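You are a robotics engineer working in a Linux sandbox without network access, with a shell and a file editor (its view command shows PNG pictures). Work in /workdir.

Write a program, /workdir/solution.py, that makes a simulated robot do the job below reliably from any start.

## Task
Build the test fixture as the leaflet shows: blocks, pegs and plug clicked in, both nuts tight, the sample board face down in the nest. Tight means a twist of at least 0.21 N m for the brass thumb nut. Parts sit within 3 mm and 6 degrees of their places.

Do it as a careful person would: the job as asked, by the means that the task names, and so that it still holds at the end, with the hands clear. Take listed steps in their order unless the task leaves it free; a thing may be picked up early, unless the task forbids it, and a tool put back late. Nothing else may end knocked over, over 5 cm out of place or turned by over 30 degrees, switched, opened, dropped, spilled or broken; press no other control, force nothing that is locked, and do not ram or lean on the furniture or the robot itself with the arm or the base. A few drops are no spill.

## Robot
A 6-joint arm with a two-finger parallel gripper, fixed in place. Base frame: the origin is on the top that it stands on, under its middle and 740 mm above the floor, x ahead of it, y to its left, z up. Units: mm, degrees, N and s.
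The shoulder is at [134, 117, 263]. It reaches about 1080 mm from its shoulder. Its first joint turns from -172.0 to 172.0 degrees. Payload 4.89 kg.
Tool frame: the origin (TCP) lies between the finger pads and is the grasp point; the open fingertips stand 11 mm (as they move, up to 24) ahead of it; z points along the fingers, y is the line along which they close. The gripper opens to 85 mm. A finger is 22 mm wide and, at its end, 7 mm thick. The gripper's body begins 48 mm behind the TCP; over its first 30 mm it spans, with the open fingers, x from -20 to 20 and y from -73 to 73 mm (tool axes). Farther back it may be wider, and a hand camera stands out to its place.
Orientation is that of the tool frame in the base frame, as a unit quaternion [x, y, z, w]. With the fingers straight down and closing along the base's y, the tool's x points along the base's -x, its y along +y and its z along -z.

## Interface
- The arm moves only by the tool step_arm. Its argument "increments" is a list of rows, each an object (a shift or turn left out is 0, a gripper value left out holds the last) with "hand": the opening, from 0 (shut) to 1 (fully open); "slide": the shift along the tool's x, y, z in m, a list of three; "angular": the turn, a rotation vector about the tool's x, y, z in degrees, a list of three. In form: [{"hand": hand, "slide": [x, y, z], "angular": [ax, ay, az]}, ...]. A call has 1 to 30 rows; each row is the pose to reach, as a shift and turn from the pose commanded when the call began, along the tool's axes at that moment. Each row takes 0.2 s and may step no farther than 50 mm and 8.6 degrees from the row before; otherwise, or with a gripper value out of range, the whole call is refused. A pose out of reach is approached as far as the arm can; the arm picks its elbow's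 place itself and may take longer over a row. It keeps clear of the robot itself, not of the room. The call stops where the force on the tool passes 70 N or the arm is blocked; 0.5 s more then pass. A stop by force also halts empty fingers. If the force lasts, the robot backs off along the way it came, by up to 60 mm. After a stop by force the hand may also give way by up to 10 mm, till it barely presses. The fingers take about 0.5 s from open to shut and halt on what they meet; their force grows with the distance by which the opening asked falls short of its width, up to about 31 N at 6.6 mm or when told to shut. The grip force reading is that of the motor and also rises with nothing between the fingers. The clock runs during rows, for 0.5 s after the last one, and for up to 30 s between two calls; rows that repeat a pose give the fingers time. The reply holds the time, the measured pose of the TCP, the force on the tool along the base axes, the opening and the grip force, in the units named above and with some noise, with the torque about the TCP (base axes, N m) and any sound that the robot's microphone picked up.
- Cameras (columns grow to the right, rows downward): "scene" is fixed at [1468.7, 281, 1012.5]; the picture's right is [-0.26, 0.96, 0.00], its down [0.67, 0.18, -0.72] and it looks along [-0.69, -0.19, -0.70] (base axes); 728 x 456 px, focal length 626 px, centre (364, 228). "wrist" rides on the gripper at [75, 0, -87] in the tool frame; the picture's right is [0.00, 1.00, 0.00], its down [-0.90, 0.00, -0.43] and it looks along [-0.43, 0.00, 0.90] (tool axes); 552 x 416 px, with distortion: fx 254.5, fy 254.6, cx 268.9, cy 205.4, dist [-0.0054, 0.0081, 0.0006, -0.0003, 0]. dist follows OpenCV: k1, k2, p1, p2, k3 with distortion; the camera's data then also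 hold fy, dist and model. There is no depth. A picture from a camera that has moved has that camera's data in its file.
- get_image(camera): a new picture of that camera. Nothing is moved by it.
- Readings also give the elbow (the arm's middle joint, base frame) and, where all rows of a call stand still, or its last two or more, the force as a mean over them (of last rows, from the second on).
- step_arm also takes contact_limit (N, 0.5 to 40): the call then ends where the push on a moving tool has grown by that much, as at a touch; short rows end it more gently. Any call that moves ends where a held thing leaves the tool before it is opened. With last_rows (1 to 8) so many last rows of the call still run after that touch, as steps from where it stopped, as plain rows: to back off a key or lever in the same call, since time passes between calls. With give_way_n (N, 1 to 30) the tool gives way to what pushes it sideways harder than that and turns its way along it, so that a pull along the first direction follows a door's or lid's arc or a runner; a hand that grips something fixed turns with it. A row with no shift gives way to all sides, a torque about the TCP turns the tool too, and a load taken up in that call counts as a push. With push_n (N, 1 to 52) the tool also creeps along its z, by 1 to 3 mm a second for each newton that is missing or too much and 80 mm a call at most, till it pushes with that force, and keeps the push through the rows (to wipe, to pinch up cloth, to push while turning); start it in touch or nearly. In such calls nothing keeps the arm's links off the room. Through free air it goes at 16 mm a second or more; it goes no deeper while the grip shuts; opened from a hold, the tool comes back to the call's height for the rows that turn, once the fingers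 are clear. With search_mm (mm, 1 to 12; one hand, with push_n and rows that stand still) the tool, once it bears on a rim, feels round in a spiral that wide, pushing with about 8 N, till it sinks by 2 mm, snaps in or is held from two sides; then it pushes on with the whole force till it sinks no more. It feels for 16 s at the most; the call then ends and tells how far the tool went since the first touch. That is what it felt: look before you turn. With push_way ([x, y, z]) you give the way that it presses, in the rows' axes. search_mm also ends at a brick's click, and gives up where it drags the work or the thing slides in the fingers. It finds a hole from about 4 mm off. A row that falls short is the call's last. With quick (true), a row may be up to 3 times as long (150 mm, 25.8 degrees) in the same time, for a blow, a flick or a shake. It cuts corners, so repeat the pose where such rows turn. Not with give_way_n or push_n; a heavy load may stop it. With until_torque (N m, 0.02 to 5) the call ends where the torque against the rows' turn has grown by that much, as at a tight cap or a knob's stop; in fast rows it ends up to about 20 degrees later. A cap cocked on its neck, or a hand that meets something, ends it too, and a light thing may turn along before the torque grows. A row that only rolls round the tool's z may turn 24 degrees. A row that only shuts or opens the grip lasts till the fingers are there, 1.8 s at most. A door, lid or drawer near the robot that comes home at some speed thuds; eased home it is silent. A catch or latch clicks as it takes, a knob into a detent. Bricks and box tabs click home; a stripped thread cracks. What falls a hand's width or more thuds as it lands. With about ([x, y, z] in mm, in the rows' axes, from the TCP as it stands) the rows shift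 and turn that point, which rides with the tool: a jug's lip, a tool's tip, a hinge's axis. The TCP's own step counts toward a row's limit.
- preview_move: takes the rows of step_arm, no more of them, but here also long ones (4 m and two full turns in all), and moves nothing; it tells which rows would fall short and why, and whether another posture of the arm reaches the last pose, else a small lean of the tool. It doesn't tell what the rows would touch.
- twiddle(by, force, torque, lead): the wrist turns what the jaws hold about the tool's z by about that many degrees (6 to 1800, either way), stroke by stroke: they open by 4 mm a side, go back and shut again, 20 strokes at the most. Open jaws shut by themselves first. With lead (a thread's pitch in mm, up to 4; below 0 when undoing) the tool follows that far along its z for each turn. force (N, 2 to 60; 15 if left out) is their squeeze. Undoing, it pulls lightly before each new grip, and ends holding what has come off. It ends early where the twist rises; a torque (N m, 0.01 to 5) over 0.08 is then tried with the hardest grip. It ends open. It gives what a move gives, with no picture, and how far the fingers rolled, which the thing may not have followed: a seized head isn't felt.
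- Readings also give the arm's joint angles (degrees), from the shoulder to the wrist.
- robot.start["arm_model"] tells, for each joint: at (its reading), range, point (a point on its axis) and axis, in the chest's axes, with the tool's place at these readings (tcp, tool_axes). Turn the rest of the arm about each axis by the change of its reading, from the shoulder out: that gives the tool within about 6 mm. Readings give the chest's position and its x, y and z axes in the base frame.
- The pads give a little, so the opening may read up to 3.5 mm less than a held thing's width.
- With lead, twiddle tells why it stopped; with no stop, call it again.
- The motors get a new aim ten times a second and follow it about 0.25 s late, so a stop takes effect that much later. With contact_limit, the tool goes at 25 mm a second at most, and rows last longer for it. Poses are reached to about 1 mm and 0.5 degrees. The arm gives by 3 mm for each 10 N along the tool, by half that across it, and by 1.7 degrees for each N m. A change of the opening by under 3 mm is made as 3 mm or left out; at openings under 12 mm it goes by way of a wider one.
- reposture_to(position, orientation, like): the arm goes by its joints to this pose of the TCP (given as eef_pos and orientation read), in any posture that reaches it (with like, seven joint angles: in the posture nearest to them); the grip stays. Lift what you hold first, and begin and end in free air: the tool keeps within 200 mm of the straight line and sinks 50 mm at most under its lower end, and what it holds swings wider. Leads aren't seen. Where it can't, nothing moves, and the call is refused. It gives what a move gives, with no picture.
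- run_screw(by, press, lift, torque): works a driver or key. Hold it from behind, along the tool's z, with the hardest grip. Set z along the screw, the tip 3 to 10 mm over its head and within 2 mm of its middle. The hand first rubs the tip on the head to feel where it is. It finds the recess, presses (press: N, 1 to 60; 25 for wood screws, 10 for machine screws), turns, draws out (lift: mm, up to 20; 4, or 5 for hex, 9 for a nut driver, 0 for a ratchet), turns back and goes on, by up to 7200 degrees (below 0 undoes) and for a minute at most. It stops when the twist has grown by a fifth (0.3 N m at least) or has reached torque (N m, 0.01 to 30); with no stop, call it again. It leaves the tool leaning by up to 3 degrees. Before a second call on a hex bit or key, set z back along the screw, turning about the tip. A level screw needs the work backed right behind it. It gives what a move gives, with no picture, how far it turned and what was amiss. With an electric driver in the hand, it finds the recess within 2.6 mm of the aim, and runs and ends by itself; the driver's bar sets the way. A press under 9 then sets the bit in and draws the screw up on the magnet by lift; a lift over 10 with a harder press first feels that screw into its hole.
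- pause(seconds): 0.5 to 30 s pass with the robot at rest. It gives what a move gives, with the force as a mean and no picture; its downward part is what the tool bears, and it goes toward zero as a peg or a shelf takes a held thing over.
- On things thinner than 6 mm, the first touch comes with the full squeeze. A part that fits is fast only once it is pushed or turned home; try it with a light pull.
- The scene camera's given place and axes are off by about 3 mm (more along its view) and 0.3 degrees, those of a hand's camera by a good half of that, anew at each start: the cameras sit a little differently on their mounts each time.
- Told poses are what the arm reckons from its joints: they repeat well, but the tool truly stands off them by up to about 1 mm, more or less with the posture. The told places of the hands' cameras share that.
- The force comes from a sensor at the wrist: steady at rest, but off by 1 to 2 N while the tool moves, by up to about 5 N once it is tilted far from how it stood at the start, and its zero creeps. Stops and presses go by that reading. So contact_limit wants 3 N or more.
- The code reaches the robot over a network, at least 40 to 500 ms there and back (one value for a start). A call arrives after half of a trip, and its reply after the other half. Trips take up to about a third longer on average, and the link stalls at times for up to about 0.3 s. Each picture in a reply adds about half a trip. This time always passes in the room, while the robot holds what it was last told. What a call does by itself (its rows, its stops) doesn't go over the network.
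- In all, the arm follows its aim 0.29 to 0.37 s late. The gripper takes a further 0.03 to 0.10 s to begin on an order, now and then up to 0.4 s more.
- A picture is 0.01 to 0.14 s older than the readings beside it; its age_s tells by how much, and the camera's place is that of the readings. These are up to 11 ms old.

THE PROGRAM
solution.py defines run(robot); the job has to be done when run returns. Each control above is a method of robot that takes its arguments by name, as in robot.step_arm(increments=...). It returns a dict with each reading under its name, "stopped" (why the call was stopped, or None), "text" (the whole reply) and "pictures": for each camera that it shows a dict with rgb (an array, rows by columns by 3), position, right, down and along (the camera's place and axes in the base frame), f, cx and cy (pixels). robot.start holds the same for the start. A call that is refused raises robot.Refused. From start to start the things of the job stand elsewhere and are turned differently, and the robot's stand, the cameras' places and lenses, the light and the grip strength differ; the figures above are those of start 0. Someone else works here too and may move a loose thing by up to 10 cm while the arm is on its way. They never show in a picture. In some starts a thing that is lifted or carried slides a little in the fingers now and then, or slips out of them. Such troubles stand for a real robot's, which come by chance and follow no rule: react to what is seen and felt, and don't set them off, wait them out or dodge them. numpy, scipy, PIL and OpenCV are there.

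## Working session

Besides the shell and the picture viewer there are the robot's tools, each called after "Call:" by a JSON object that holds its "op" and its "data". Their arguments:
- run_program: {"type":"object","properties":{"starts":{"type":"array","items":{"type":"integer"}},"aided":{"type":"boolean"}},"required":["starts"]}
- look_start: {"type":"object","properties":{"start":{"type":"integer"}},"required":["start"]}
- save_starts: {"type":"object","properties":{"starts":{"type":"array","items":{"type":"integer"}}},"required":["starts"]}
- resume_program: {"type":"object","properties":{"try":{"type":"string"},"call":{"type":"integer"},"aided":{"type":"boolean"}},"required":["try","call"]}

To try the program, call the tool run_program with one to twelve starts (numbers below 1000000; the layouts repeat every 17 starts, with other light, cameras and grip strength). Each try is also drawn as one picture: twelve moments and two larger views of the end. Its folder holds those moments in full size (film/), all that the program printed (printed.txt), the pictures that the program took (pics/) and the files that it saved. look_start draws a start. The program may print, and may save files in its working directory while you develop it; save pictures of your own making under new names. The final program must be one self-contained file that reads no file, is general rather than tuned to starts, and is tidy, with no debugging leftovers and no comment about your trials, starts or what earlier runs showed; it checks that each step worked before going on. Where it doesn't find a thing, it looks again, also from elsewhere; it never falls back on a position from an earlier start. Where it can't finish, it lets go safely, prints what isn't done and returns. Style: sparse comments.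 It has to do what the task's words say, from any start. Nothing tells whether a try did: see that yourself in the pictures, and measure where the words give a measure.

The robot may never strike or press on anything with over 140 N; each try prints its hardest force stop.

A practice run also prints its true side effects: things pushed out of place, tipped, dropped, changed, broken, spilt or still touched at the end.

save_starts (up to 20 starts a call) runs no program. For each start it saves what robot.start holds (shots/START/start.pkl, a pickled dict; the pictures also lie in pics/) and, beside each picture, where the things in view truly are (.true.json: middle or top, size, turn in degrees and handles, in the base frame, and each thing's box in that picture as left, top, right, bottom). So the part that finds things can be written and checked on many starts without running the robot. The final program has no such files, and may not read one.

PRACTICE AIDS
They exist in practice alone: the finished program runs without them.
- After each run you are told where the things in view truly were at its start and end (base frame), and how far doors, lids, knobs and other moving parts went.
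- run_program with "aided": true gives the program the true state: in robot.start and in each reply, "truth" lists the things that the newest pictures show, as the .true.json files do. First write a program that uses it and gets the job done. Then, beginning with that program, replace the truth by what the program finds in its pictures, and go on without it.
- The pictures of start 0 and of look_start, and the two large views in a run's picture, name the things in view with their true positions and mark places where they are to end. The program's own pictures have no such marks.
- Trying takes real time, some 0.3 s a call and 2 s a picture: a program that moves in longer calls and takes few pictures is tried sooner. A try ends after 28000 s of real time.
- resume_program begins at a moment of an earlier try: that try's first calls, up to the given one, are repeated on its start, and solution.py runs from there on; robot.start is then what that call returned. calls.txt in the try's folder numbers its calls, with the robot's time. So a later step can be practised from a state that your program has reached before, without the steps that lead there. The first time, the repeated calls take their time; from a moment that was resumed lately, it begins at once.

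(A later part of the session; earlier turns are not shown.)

View /workdir/runs/002_start4/pics/000_scene.png

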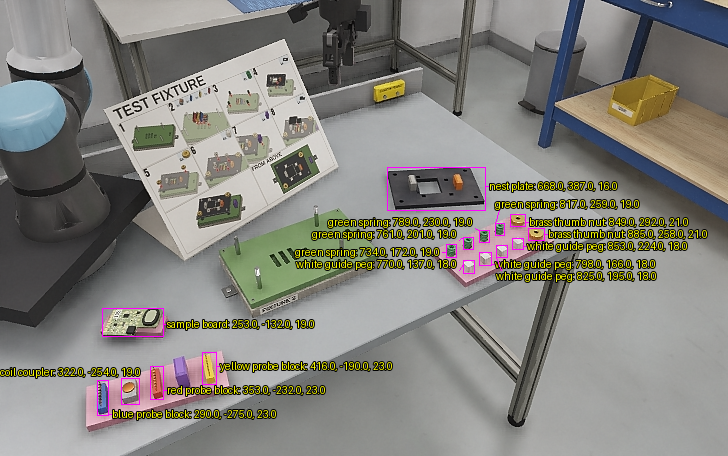

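```bash
cd /workdir; mkdir -p src; cat > src/lib0.py <<'EOF'
import numpy as np, cv2, pickle
from scipy.spatial.transform import Rotation as Rot

def down_rot(yaw):
    """Tool pointing down, the camera looking toward the heading yaw."""
    c, s = np.cos(np.radians(yaw)), np.sin(np.radians(yaw))
    return np.array([[-c, -s, 0], [-s, c, 0], [0, 0, -1.0]])

class Arm:
    def __init__(self, robot):
        self.robot = robot
        self.last = robot.start
        self.p = np.array(self.last['eef_pos'], float)
        self.R = Rot.from_quat(self.last['orientation']).as_matrix()
        self.n = 0
    def meas(self):
        return np.array(self.last['eef_pos'], float), Rot.from_quat(self.last['orientation']).as_matrix()
    def go(self, p, R=None, hand=None, step=45.0, turn=8.0, hold=0, **kw):
        R = self.R if R is None else R
        p = np.array(p, float)
        while True:
            d = self.R.T @ (p - self.p)
            w = Rot.from_matrix(self.R.T @ R).as_rotvec(degrees=True)
            n = max(1, int(np.ceil(max(np.linalg.norm(d) / step, np.linalg.norm(w) / turn))))
            m = min(n, 30 - hold)
            rows = [dict(slide=list(d * k / n / 1000), angular=list(w * k / n)) for k in list(range(1, m + 1)) + [m] * hold]
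            if hand is not None:
                for r in rows: r['hand'] = hand
            self.last = self.robot.step_arm(increments=rows, **kw)
            self.p = self.p + self.R @ d * m / n
            self.R = self.R @ Rot.from_rotvec(w * m / n, degrees=True).as_matrix()
            if self.last['stopped']:
                print('stopped', self.last['text'])
                self.p, self.R = self.meas()
                return self.last
            if m == n:
                return self.last
    def snap(self, name, cam='wrist'):
        r = self.robot.get_image(camera=cam)
        self.last = {**self.last, **r}
        pickle.dump(r, open(f'{name}.pkl', 'wb'))
        cv2.imwrite(f'{name}.png', r['pictures'][cam]['rgb'][..., ::-1])
        print(name, r['text'].replace('\n', '; '))
        return r
EOF
cat > src/ex1.py <<'EOF'
def run(robot):
    A = Arm(robot)
    a = np.array([182.5, 155.7, 0]); b = np.array([514.1, 420.1, 0])
    e = (b - a) / np.linalg.norm(b - a)
    up = np.array([-92.5, 116, 265.5]); up /= np.linalg.norm(up)
    nrm = np.cross(e, up)
    print(nrm)
    yaw = np.degrees(np.arctan2(e[1], e[0]))
    r = A.go([500, 0, 300], down_rot(yaw), hold=2)
    print(r['text'], r.keys())
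    # overviews
    def look(name, target, dist, y, tilt=0):
        R = down_rot(y) @ Rot.from_euler('y', tilt, degrees=True).as_matrix()
        along = R @ np.array([-0.43, 0, 0.903])
        cam = np.array(target) - along * dist
        p = cam - R @ np.array([75, 0, -87.])
        A.go(p, R, hold=2)
        A.snap(name)
    look('base_a', [455, 90, 35], 260, yaw + 90)
    look('base_b', [455, 90, 35], 200, yaw + 90)
    look('base_c', [440, 70, 35], 160, yaw + 90)
    A.go(A.p + [0, 0, 100])
    look('tray1_a', [318, -185, 20], 200, yaw + 90)
    look('tray1_b', [290, -211, 20], 150, yaw + 90)
    look('tray1_c', [350, -160, 20], 150, yaw + 90)
    look('board_a', [284, -3, 20], 150, yaw + 90)
    A.go(A.p + [0, 0, 120])
    look('tray2_a', [760, 190, 20], 220, yaw + 90)
    look('tray2_b', [720, 150, 20], 140, yaw + 90)
    look('tray2_c', [810, 230, 20], 140, yaw + 90)
    look('nest_a', [645, 337, 10], 170, yaw + 90)
    A.go([560, 100, 250])
    # leaflet
    z = -nrm
    al = z
    x = -up
    y = np.cross(z, x)
    R0 = np.stack([x, y, z], 1)
    R = R0 @ Rot.from_euler('y', 25, degrees=True).as_matrix()
    def leaf(name, u, v, dist):
        t = a + e * u + up * v
        cam = t + nrm * dist
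        p = cam - R @ np.array([75, 0, -87.])
        print(name, p, R[:, 2])
        A.go(p, R, hold=2)
        A.snap(name)
    leaf('leaf_all', 212, 170, 260)
    for v in (230, 150, 80):
        for u in (70, 160, 265, 360):
            if v == 80 and u in (70, 360): continue
            leaf(f'leaf_{u}_{v}', u, v, 135 if v>100 else 150)
EOF
cat src/lib0.py src/ex1.py > solution.py
```

```text
(no output)
```

```bash
cd /workdir; sed -i "s/200, yaw + 90)/200, yaw)/; s/150, yaw + 90)/150, yaw)/; s/260, yaw + 90)/260, yaw)/; s/160, yaw + 90)/170, yaw)/; s/220, yaw + 90)/220, yaw)/; s/140, yaw + 90)/150, yaw)/; s/170, yaw + 90)/170, yaw)/" src/ex1.py; sed -i "s/A.go(\[560, 100, 250\])/A.go(A.p + [0, 0, 100]); A.go([560, 100, 250], down_rot(yaw + 90))/" src/ex1.py; grep -n look src/ex1.py; cat src/lib0.py src/ex1.py > solution.py
```

```text
12:    def look(name, target, dist, y, tilt=0):
19:    look('base_a', [455, 90, 35], 260, yaw)
20:    look('base_b', [455, 90, 35], 200, yaw)
21:    look('base_c', [440, 70, 35], 170, yaw)
23:    look('tray1_a', [318, -185, 20], 200, yaw)
24:    look('tray1_b', [290, -211, 20], 150, yaw)
25:    look('tray1_c', [350, -160, 20], 150, yaw)
26:    look('board_a', [284, -3, 20], 150, yaw)
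28:    look('tray2_a', [760, 190, 20], 220, yaw)
29:    look('tray2_b', [720, 150, 20], 150, yaw)
30:    look('tray2_c', [810, 230, 20], 150, yaw)
31:    look('nest_a', [645, 337, 10], 170, yaw)
```

Call:
{"op": "run_program", "data": {"starts": [0], "aided": true}}

```text
start 0: the program ran to its end; ended at 71 s after 49 calls; force stops 0; side effects: none; picture: runs/003_start0/film.png
truly, at the start (base frame, mm): nest plate middle [645.0, 337.0, 16.0], turned 25.0 degrees; green spring middle [683.0, 158.0, 19.0], turned 41.0 degrees; green spring middle [713.0, 184.0, 19.0], turned 41.0 degrees; green spring middle [743.0, 210.0, 19.0], turned 41.0 degrees; green spring middle [774.0, 236.0, 19.0], turned 41.0 degrees; sample board middle [284.0, -3.0, 19.0], turned -61.0 degrees; red probe block middle [318.0, -185.0, 23.0], turned 43.0 degrees; yellow probe block middle [374.0, -134.0, 23.0], turned 43.0 degrees; blue probe block middle [262.0, -236.0, 23.0], turned 43.0 degrees; coil coupler middle [290.0, -211.0, 19.0], turned 43.0 degrees; brass thumb nut middle [842.0, 229.0, 21.0], turned 41.0 degrees; brass thumb nut middle [810.0, 267.0, 21.0], turned 41.0 degrees; white guide peg middle [715.0, 120.0, 18.0], turned 41.0 degrees; white guide peg middle [745.0, 146.0, 18.0], turned 41.0 degrees; white guide peg middle [776.0, 172.0, 18.0], turned 41.0 degrees; white guide peg middle [806.0, 198.0, 18.0], turned 41.0 degrees
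truly, at the end (base frame, mm): nest plate middle [645.0, 337.0, 16.0], turned 25.0 degrees; green spring middle [683.0, 158.0, 19.0], turned 41.0 degrees; green spring middle [713.0, 184.0, 19.0], turned 41.0 degrees; green spring middle [743.0, 210.0, 19.0], turned 41.0 degrees; green spring middle [774.0, 236.0, 19.0], turned 41.0 degrees; sample board middle [284.0, -3.0, 19.0], turned -61.0 degrees; red probe block middle [318.0, -185.0, 23.0], turned 43.0 degrees; yellow probe block middle [374.0, -134.0, 23.0], turned 43.0 degrees; blue probe block middle [262.0, -236.0, 23.0], turned 43.0 degrees; coil coupler middle [290.0, -211.0, 19.0], turned 43.0 degrees; brass thumb nut middle [842.0, 229.0, 21.0], turned 41.0 degrees; brass thumb nut middle [810.0, 267.0, 21.0], turned 41.0 degrees; white guide peg middle [715.0, 120.0, 18.0], turned 41.0 degrees; white guide peg middle [745.0, 146.0, 18.0], turned 41.0 degrees; white guide peg middle [776.0, 172.0, 18.0], turned 41.0 degrees; white guide peg middle [806.0, 198.0, 18.0], turned 41.0 degrees
[ 0.54422038 -0.68253963  0.48781537]
time: 2.3
eef_pos: [499.3, 0.3, 299.7]
orientation: [-0.33, 0.944, 0.001, 0.003]
wrist_force: [1.7, 0.2, -0.5]
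mean force: [0.81, 0.65, -0.35]
torque: [0.0, 0.25, 0.01]
opening: 85.2
grip_force: 0.1
joint angles: [-17.9, -6.4, 0.0, 117.9, 111.7, 89.7, -56.5]
elbow: [17.0, 20.9, 685.0]
joints allow a turn about the tool's z of: [230.0, -110.0]
chest position: [-0.1, -0.0, 262.9]
chest axes: [[1.0, 0.0, 0.0], [0.0, 1.0, 0.0], [0.0, 0.0, 1.0]] dict_keys(['stopped', 'text', 'time', 'eef_pos', 'orientation', 'wrist_force', 'mean force', 'torque', 'opening', 'grip_force', 'joint angles', 'elbow', "joints allow a turn about the tool's z of", 'chest position', 'chest axes', 'truth', 'pictures'])
base_a taken
base_b taken
base_c taken
tray1_a taken
tray1_b taken
tray1_c taken
board_a taken
tray2_a taken
tray2_b taken
tray2_c taken
nest_a taken
leaf_all [368.40155267 262.59789067 248.54789874] [-0.36469858  0.45740416 -0.81103414]
leaf_all taken
leaf_70_230 [171.09901063 282.27245401 239.94778665] [-0.36469858  0.45740416 -0.81103414]
leaf_70_230 taken
leaf_160_230 [241.46820672 338.38106513 239.94778665] [-0.36469858  0.45740416 -0.81103414]
leaf_160_230 taken
leaf_265_230 [323.56560216 403.84111143 239.94778665] [-0.36469858  0.45740416 -0.81103414]
leaf_265_230 taken
leaf_360_230 [397.84419803 463.06686761 239.94778665] [-0.36469858  0.45740416 -0.81103414]
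leaf_360_230 taken
leaf_70_150 [195.42973196 251.76041429 170.11204056] [-0.36469858  0.45740416 -0.81103414]
leaf_70_150 taken
leaf_160_150 [265.79892805 307.86902541 170.11204056] [-0.36469858  0.45740416 -0.81103414]
leaf_160_150 taken
leaf_265_150 [347.89632349 373.32907171 170.11204056] [-0.36469858  0.45740416 -0.81103414]
leaf_265_150 taken
leaf_360_150 [422.17491936 432.55482789 170.11204056] [-0.36469858  0.45740416 -0.81103414]
leaf_360_150 taken
leaf_160_80 [295.25161488 270.93289625 116.32299333] [-0.36469858  0.45740416 -0.81103414]
leaf_160_80 taken
leaf_265_80 [377.34901032 336.39294256 116.32299333] [-0.36469858  0.45740416 -0.81103414]
leaf_265_80 taken
```

```bash
cd /workdir; ls runs/003_start0 runs/003_start0/*/ | head -100; cat runs/003_start0/calls.txt | head -8; cat > sheet.py <<'EOF'
import sys, cv2, numpy as np
# sheet.py out cols scale rot files...
out, cols, sc, rot = sys.argv[1], int(sys.argv[2]), float(sys.argv[3]), int(sys.argv[4])
ims = []
for f in sys.argv[5:]:
    crop = None
    if ':' in f:
        f, c = f.split(':'); crop = list(map(int, c.split(',')))
    im = cv2.imread(f)
    if crop: im = im[crop[1]:crop[3], crop[0]:crop[2]]
    if rot: im = im[::-1, ::-1]
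    im = cv2.resize(im, None, fx=sc, fy=sc, interpolation=cv2.INTER_CUBIC if sc >= 1 else cv2.INTER_AREA)
    cv2.putText(im, f.split('/')[-1][:-4], (4, 14), 0, 0.45, (0, 0, 255), 1)
    ims.append(im)
h = max(i.shape[0] for i in ims); w = max(i.shape[1] for i in ims)
rows = (len(ims) + cols - 1) // cols
S = np.zeros((rows * h, cols * w, 3), np.uint8)
for k, im in enumerate(ims):
    S[k // cols * h:k // cols * h + im.shape[0], k % cols * w:k % cols * w + im.shape[1]] = im
cv2.imwrite(out, S)
EOF
R=runs/003_start0; python3 sheet.py v/a.png 1 2.5 0 $R/leaf_all.png;  python3 sheet.py v/b.png 2 1.4 0 $R/leaf_160_230.png $R/leaf_265_230.png $R/leaf_160_150.png $R/leaf_360_150.png
```

```text
runs/003_start0:
base_a.pkl
base_a.png
base_b.pkl
base_b.png
base_c.pkl
base_c.png
board_a.pkl
board_a.png
calls.txt
film
film.png
leaf_160_150.pkl
leaf_160_150.png
leaf_160_230.pkl
leaf_160_230.png
leaf_160_80.pkl
leaf_160_80.png
leaf_265_150.pkl
leaf_265_150.png
leaf_265_230.pkl
leaf_265_230.png
leaf_265_80.pkl
leaf_265_80.png
leaf_360_150.pkl
leaf_360_150.png
leaf_360_230.pkl
leaf_360_230.png
leaf_70_150.pkl
leaf_70_150.png
leaf_70_230.pkl
leaf_70_230.png
leaf_all.pkl
leaf_all.png
nest_a.pkl
nest_a.png
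pics
printed.txt
solution.py
tray1_a.pkl
tray1_a.png
tray1_b.pkl
tray1_b.png
tray1_c.pkl
tray1_c.png
tray2_a.pkl
tray2_a.png
tray2_b.pkl
tray2_b.png
tray2_c.pkl
tray2_c.png

runs/003_start0/film/:
00_0s.png
01_7s.png
02_14s.png
03_27s.png
04_32s.png
05_37s.png
06_43s.png
07_48s.png
08_54s.png
09_65s.png
10_70s.png
11_71s.png

runs/003_start0/pics/:
000_scene.json
000_scene.png
000_wrist.json
000_wrist.png
003_wrist.json
003_wrist.png
006_wrist.json
006_wrist.png
008_wrist.json
008_wrist.png
012_wrist.json
012_wrist.png
014_wrist.json
014_wrist.png
016_wrist.json
016_wrist.png
019_wrist.json
019_wrist.png
023_wrist.json
023_wrist.png
025_wrist.json
025_wrist.png
028_wrist.json
028_wrist.png
030_wrist.json
030_wrist.png
036_wrist.json
036_wrist.png
038_wrist.json
038_wrist.png
041_wrist.json
041_wrist.png
043_wrist.json
1 2.3 s step_arm
2 4.6 s step_arm
3 5.0 s get_image
4 7.0 s step_arm
5 7.3 s get_image
6 9.2 s step_arm
7 9.6 s get_image
8 11.4 s step_arm
```

View /workdir/v/a.png

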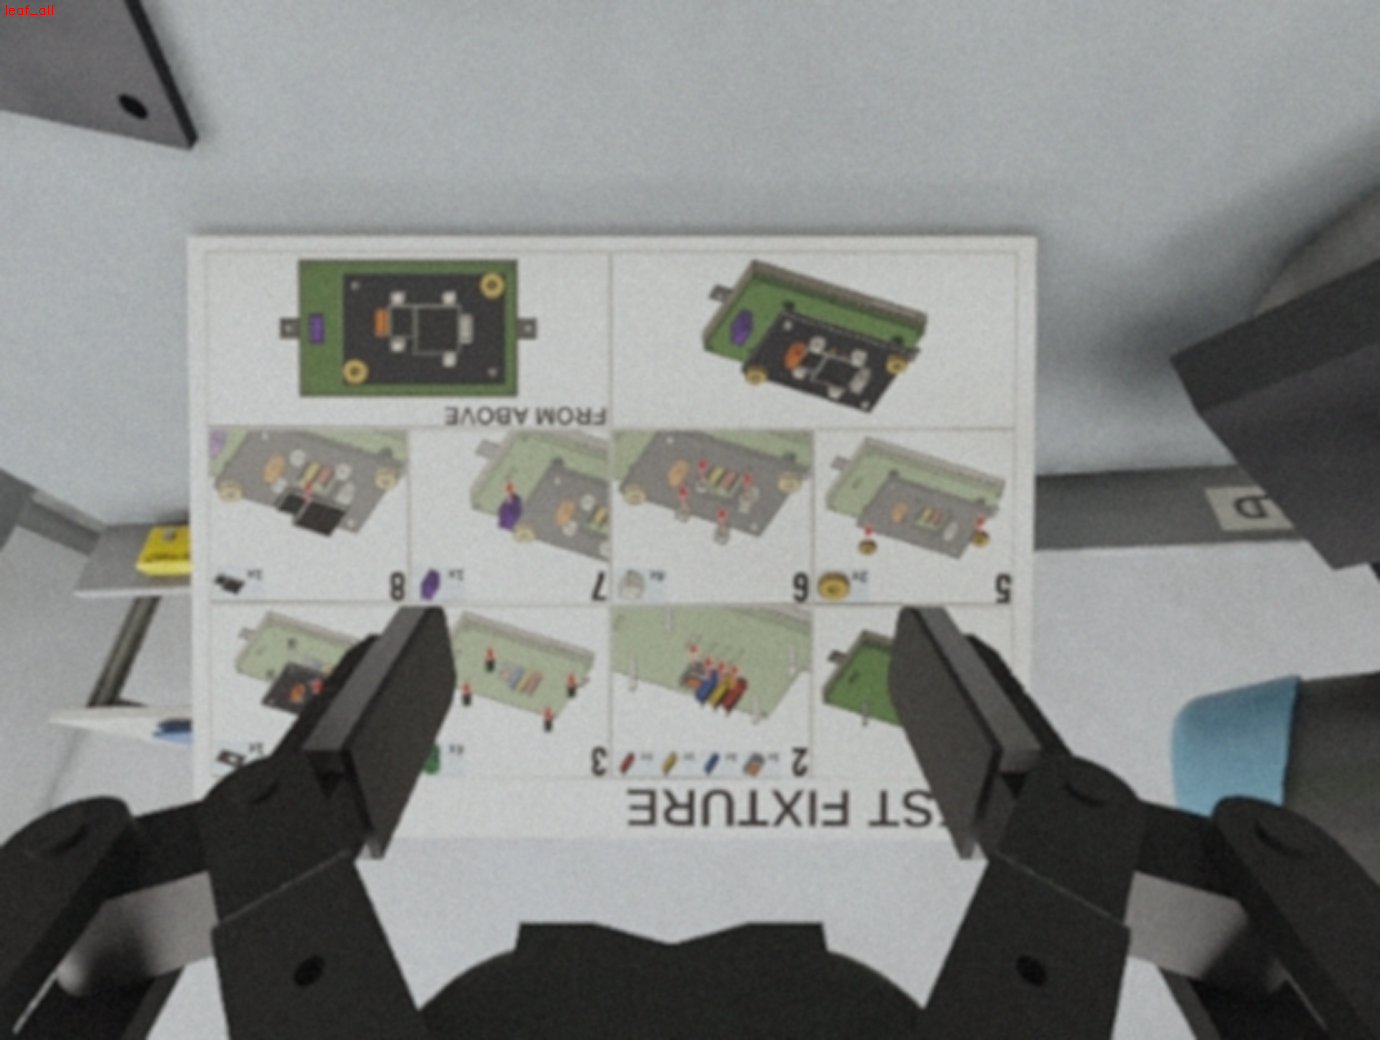

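```bash
cd /workdir; R=runs/003_start0; C=":150,90,400,320"; python3 sheet.py v/b.png 3 2.2 1 $R/leaf_70_230.png$C $R/leaf_160_230.png$C $R/leaf_265_230.png$C $R/leaf_360_230.png$C $R/leaf_70_150.png$C $R/leaf_160_150.png$C; python3 sheet.py v/a.png 2 2.6 1 $R/leaf_265_150.png$C $R/leaf_360_150.png$C $R/leaf_160_80.png:200,90,450,320 $R/leaf_265_80.png:90,90,340,320
```

```text
(no output)
```

View /workdir/v/b.png

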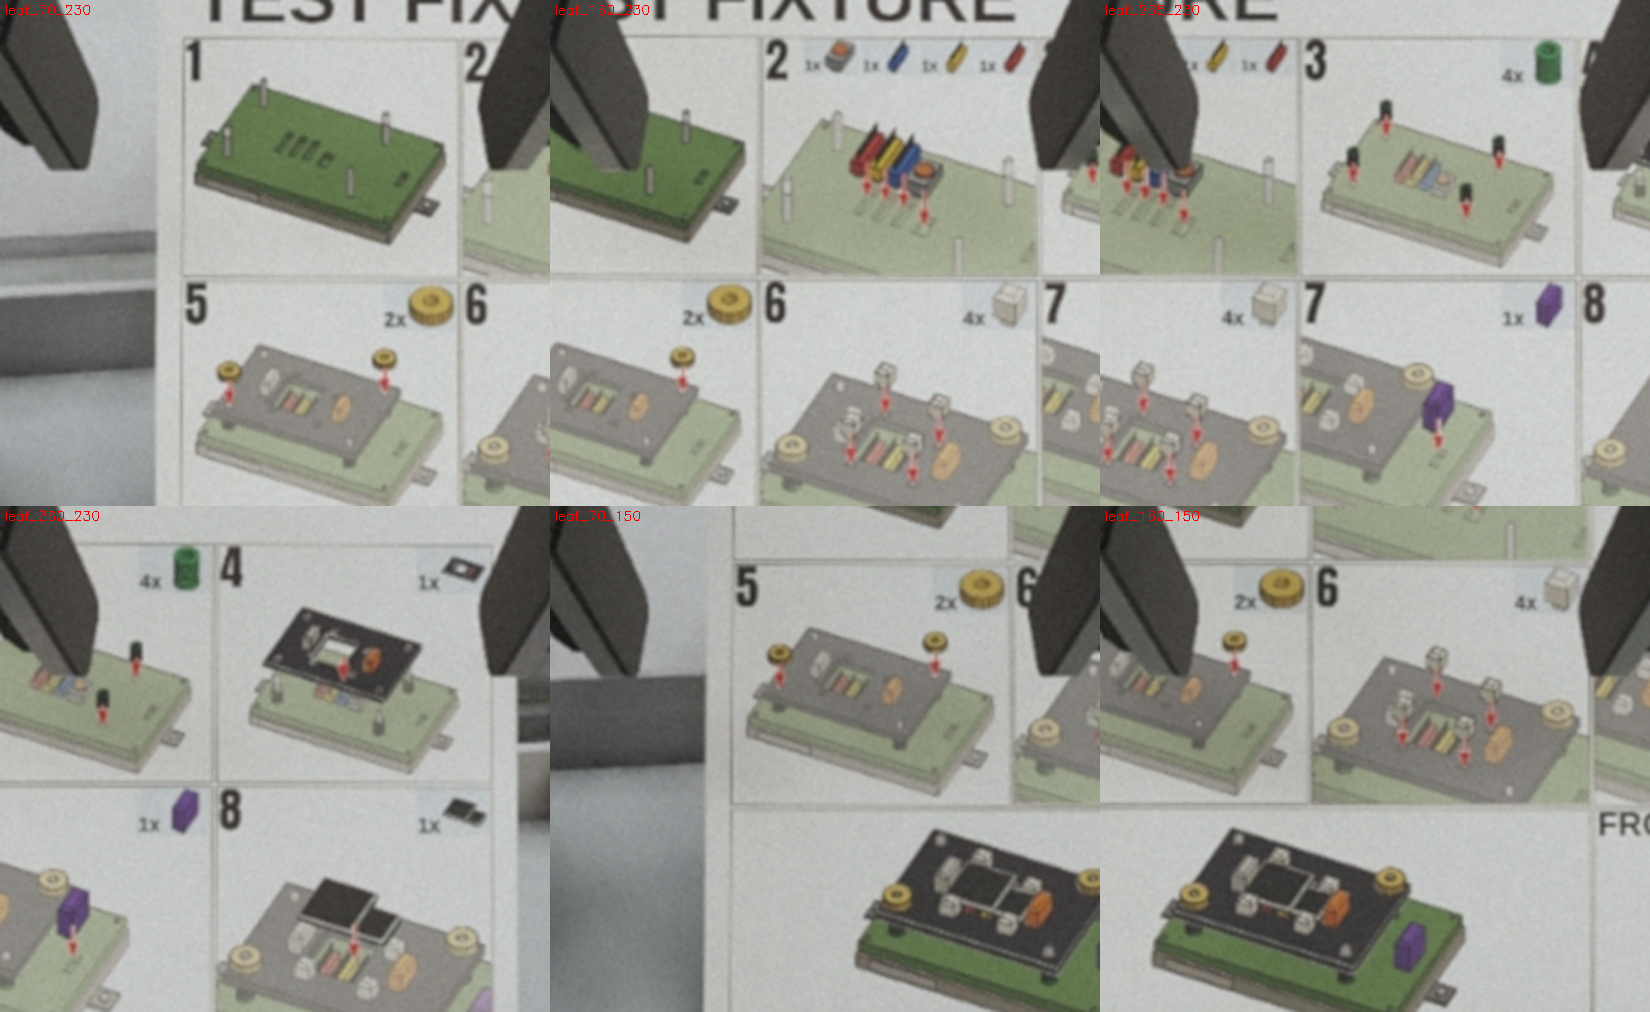

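View /workdir/v/a.png

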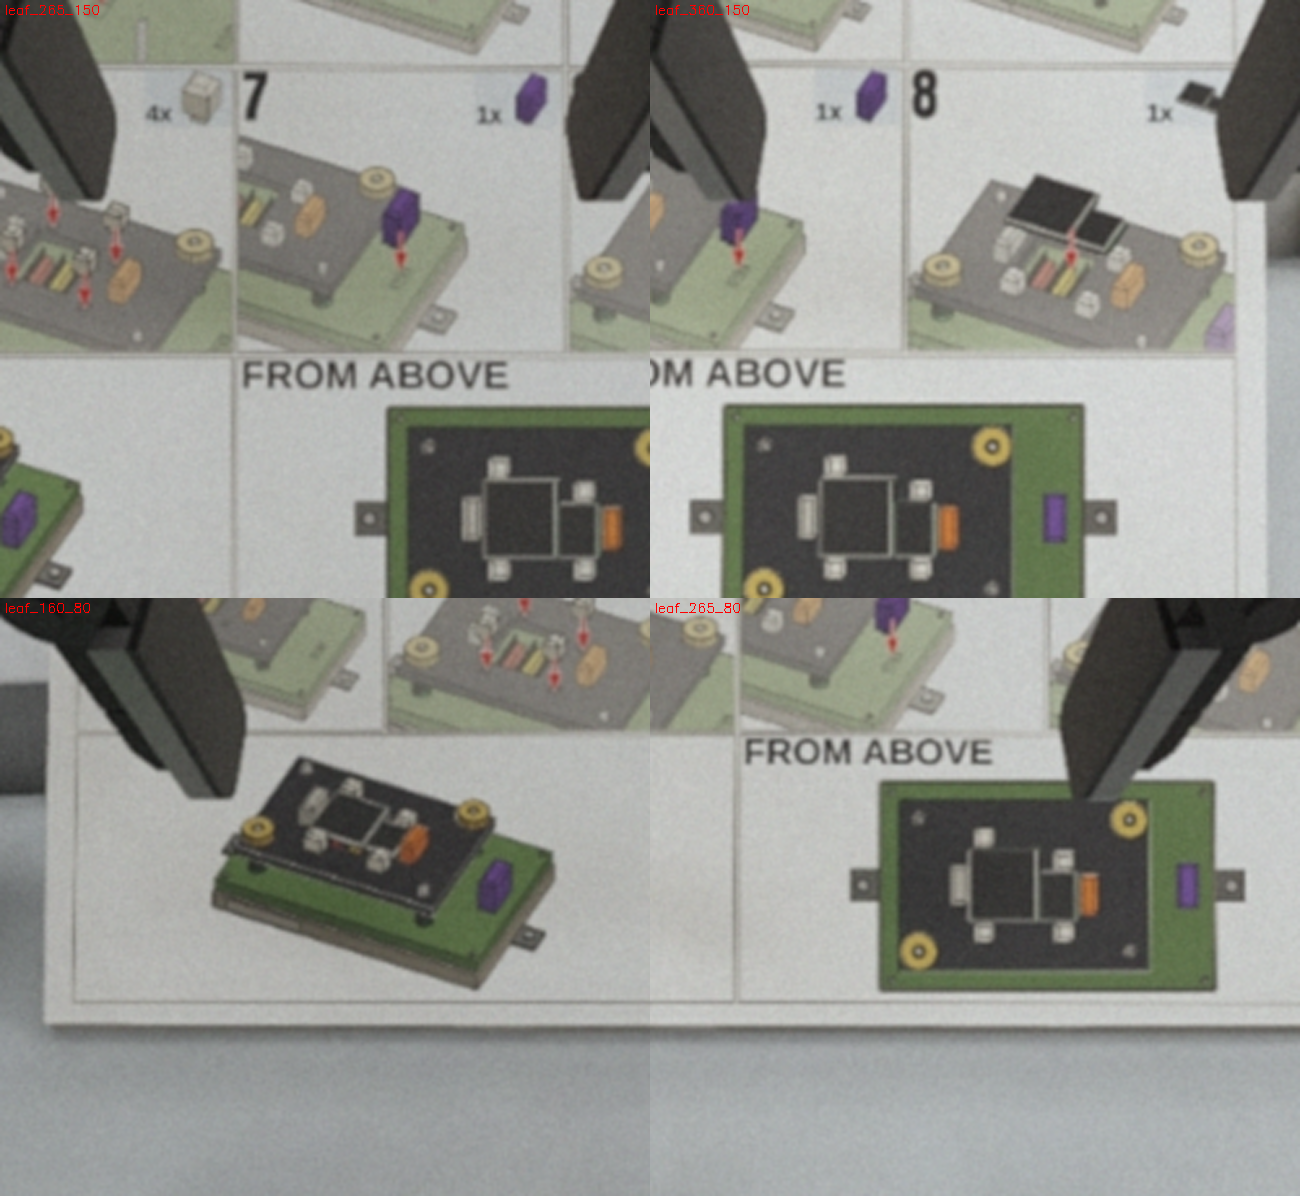

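```bash
cd /workdir; R=runs/003_start0; C=":100,20,440,330"; python3 sheet.py v/b.png 2 2.2 0 $R/base_a.png$C $R/base_c.png$C $R/tray1_a.png$C $R/tray1_b.png$C; python3 sheet.py v/a.png 2 2.2 0 $R/tray1_c.png$C $R/board_a.png$C $R/tray2_c.png$C $R/nest_a.png$C
```

```text
(no output)
```

View /workdir/v/b.png

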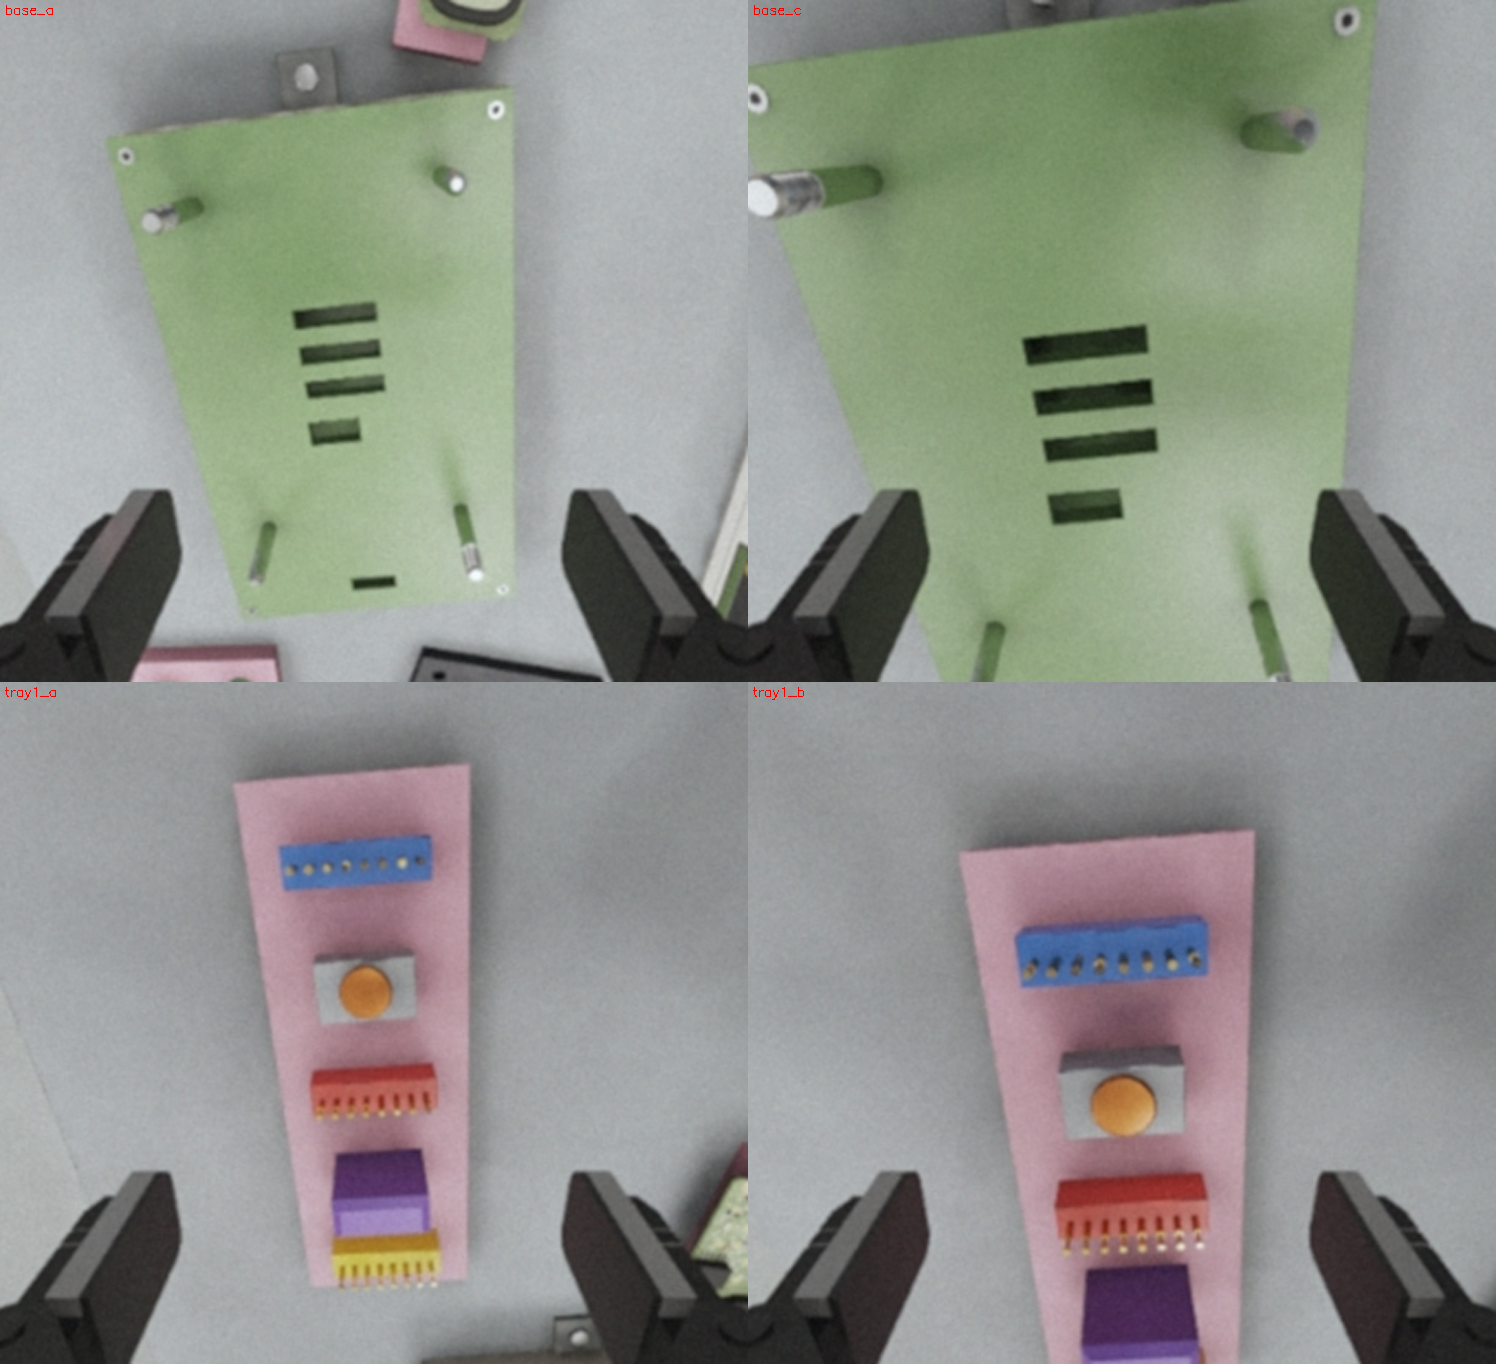

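View /workdir/v/a.png

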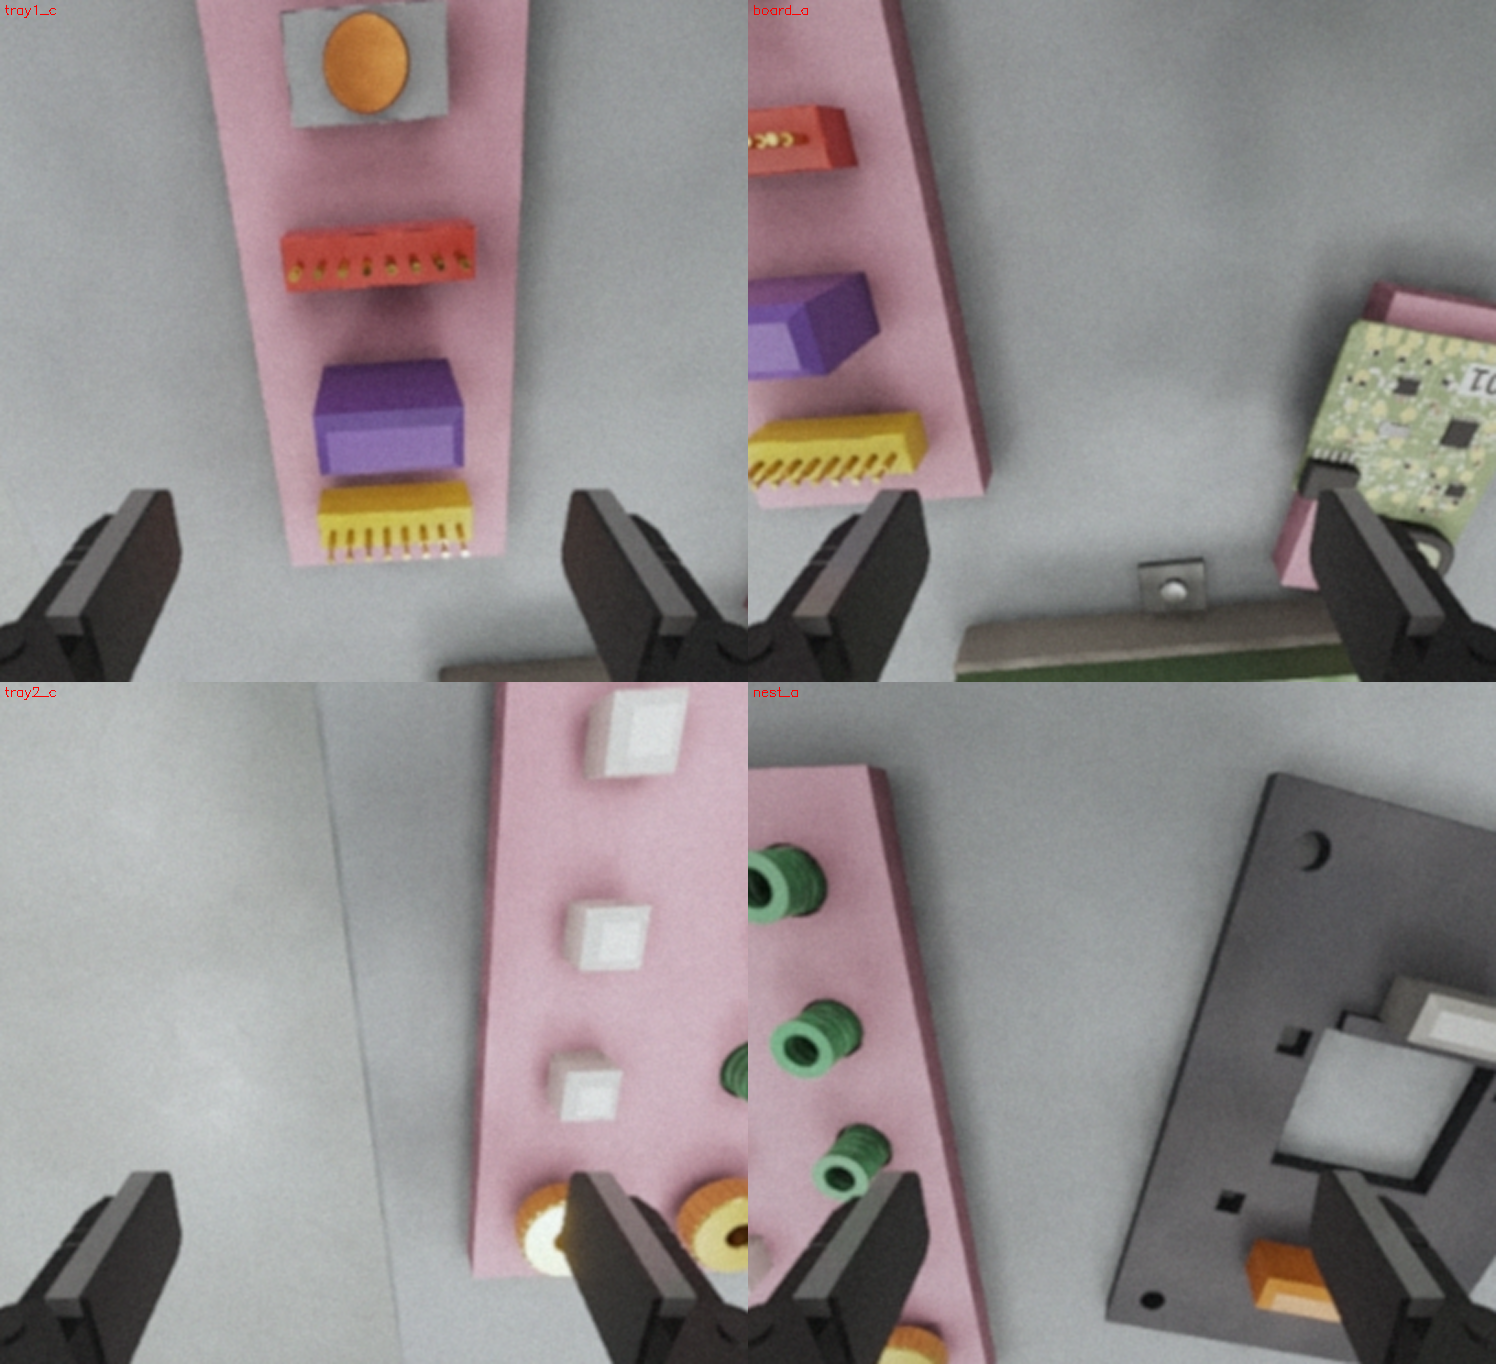

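```bash
cd /workdir; python3 -c "
import pickle,numpy as np
for n,t in [('base_a',[455,90,35]),('base_c',[440,70,35]),('tray1_a',[318,-185,20]),('tray1_b',[290,-211,20]),('tray1_c',[350,-160,20]),('board_a',[284,-3,20]),('tray2_a',[760,190,20]),('tray2_c',[810,230,20]),('nest_a',[645,337,10])]:
    r=pickle.load(open(f'runs/003_start0/{n}.pkl','rb'))
    p=r['pictures']['wrist']; c=np.array(p['position']); al=np.array(p['along'])
    print(n,c,(c+al*(t[2]-c[2])/al[2]).round(1),t, [k for k in r])
print(r['truth'])
"; cat runs/003_start0/calls.txt | sed -n 8,30p
```

```text
base_a [367.6  20.2 269.5] [455.2  89.9  35. ] [455, 90, 35] ['stopped', 'text', 'taken', 'truth', 'pictures']
base_c [383.   24.4 188.3] [440.3  70.   35. ] [440, 70, 35] ['stopped', 'text', 'taken', 'truth', 'pictures']
tray1_a [ 251.2 -238.6  200.7] [ 318.7 -184.6   20. ] [318, -185, 20] ['stopped', 'text', 'taken', 'truth', 'pictures']
tray1_b [ 239.7 -251.7  155.5] [ 290.4 -211.2   20. ] [290, -211, 20] ['stopped', 'text', 'taken', 'truth', 'pictures']
tray1_c [ 300.1 -200.6  155.6] [ 350.9 -160.1   20. ] [350, -160, 20] ['stopped', 'text', 'taken', 'truth', 'pictures']
board_a [ 265.3 -119.7  154.8] [315.7 -79.5  20. ] [284, -3, 20] ['stopped', 'text', 'taken', 'truth', 'pictures']
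tray2_a [717.7  55.3 218.6] [791.9 114.3  20. ] [760, 190, 20] ['stopped', 'text', 'taken', 'truth', 'pictures']
tray2_c [791.9 114.1 155.3] [842.5 154.2  20. ] [810, 230, 20] ['stopped', 'text', 'taken', 'truth', 'pictures']
nest_a [619.5 215.5 163.8] [676.9 261.1  10. ] [645, 337, 10] ['stopped', 'text', 'taken', 'truth', 'pictures']
[{'name': 'nest plate', 'centre': [645.0, 337.0, 16.0], 'size': [190.0, 130.0, 32.0], 'yaw': 25.0, 'tilt': 0, 'foot_top_z': [0.0, 32.0]}, {'name': 'green spring', 'centre': [683.0, 158.0, 19.0], 'size': [16.0, 16.0, 22.0], 'yaw': 41.0, 'tilt': 0, 'foot_top_z': [8.0, 30.0]}, {'name': 'green spring', 'centre': [713.0, 184.0, 19.0], 'size': [16.0, 16.0, 22.0], 'yaw': 41.0, 'tilt': 0, 'foot_top_z': [8.0, 30.0]}, {'name': 'green spring', 'centre': [743.0, 210.0, 19.0], 'size': [16.0, 16.0, 22.0], 'yaw': 41.0, 'tilt': 0, 'foot_top_z': [8.0, 30.0]}, {'name': 'green spring', 'centre': [774.0, 236.0, 19.0], 'size': [16.0, 16.0, 22.0], 'yaw': 41.0, 'tilt': 0, 'foot_top_z': [8.0, 30.0]}, {'name': 'sample board', 'centre': [284.0, -3.0, 19.0], 'size': [56.0, 84.0, 10.0], 'yaw': -61.0, 'tilt': 0, 'foot_top_z': [14.0, 25.0]}, {'name': 'red probe block', 'centre': [318.0, -185.0, 23.0], 'size': [12.0, 44.0, 34.0], 'yaw': 43.0, 'tilt': 0, 'foot_top_z': [6.0, 40.0]}, {'name': 'yellow probe block', 'centre': [374.0, -134.0, 23.0], 'size': [12.0, 44.0, 34.0], 'yaw': 43.0, 'tilt': 0, 'foot_top_z': [6.0, 40.0]}, {'name': 'blue probe block', 'centre': [262.0, -236.0, 23.0], 'size': [12.0, 44.0, 34.0], 'yaw': 43.0, 'tilt': 0, 'foot_top_z': [6.0, 40.0]}, {'name': 'coil coupler', 'centre': [290.0, -211.0, 19.0], 'size': [20.0, 32.0, 25.0], 'yaw': 43.0, 'tilt': 0, 'foot_top_z': [6.0, 31.0]}, {'name': 'brass thumb nut', 'centre': [842.0, 229.0, 21.0], 'size': [28.0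, 28.0, 15.0], 'yaw': 41.0, 'tilt': 0, 'foot_top_z': [13.0, 28.0]}, {'name': 'brass thumb nut', 'centre': [810.0, 267.0, 21.0], 'size': [28.0, 28.0, 15.0], 'yaw': 41.0, 'tilt': 0, 'foot_top_z': [13.0, 28.0]}, {'name': 'white guide peg', 'centre': [715.0, 120.0, 18.0], 'size': [14.0, 14.0, 24.0], 'yaw': 41.0, 'tilt': 0, 'foot_top_z': [6.0, 30.0]}, {'name': 'white guide peg', 'centre': [745.0, 146.0, 18.0], 'size': [14.0, 14.0, 24.0], 'yaw': 41.0, 'tilt': 0, 'foot_top_z': [6.0, 30.0]}, {'name': 'white guide peg', 'centre': [776.0, 172.0, 18.0], 'size': [14.0, 14.0, 24.0], 'yaw': 41.0, 'tilt': 0, 'foot_top_z': [6.0, 30.0]}, {'name': 'white guide peg', 'centre': [806.0, 198.0, 18.0], 'size': [14.0, 14.0, 24.0], 'yaw': 41.0, 'tilt': 0, 'foot_top_z': [6.0, 30.0]}]
8 11.4 s step_arm
9 14.2 s step_arm
10 14.6 s get_image
11 16.6 s step_arm
12 16.9 s get_image
13 19.0 s step_arm
14 19.4 s get_image
15 21.2 s step_arm
16 21.5 s get_image
17 23.3 s step_arm
18 26.9 s step_arm
19 27.3 s get_image
20 29.3 s step_arm
21 29.8 s get_image
22 32.1 s step_arm
23 32.5 s get_image
24 35.1 s step_arm
25 35.4 s get_image
26 37.2 s step_arm
27 40.6 s step_arm
28 43.2 s step_arm
29 43.6 s get_image
30 45.9 s step_arm
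```

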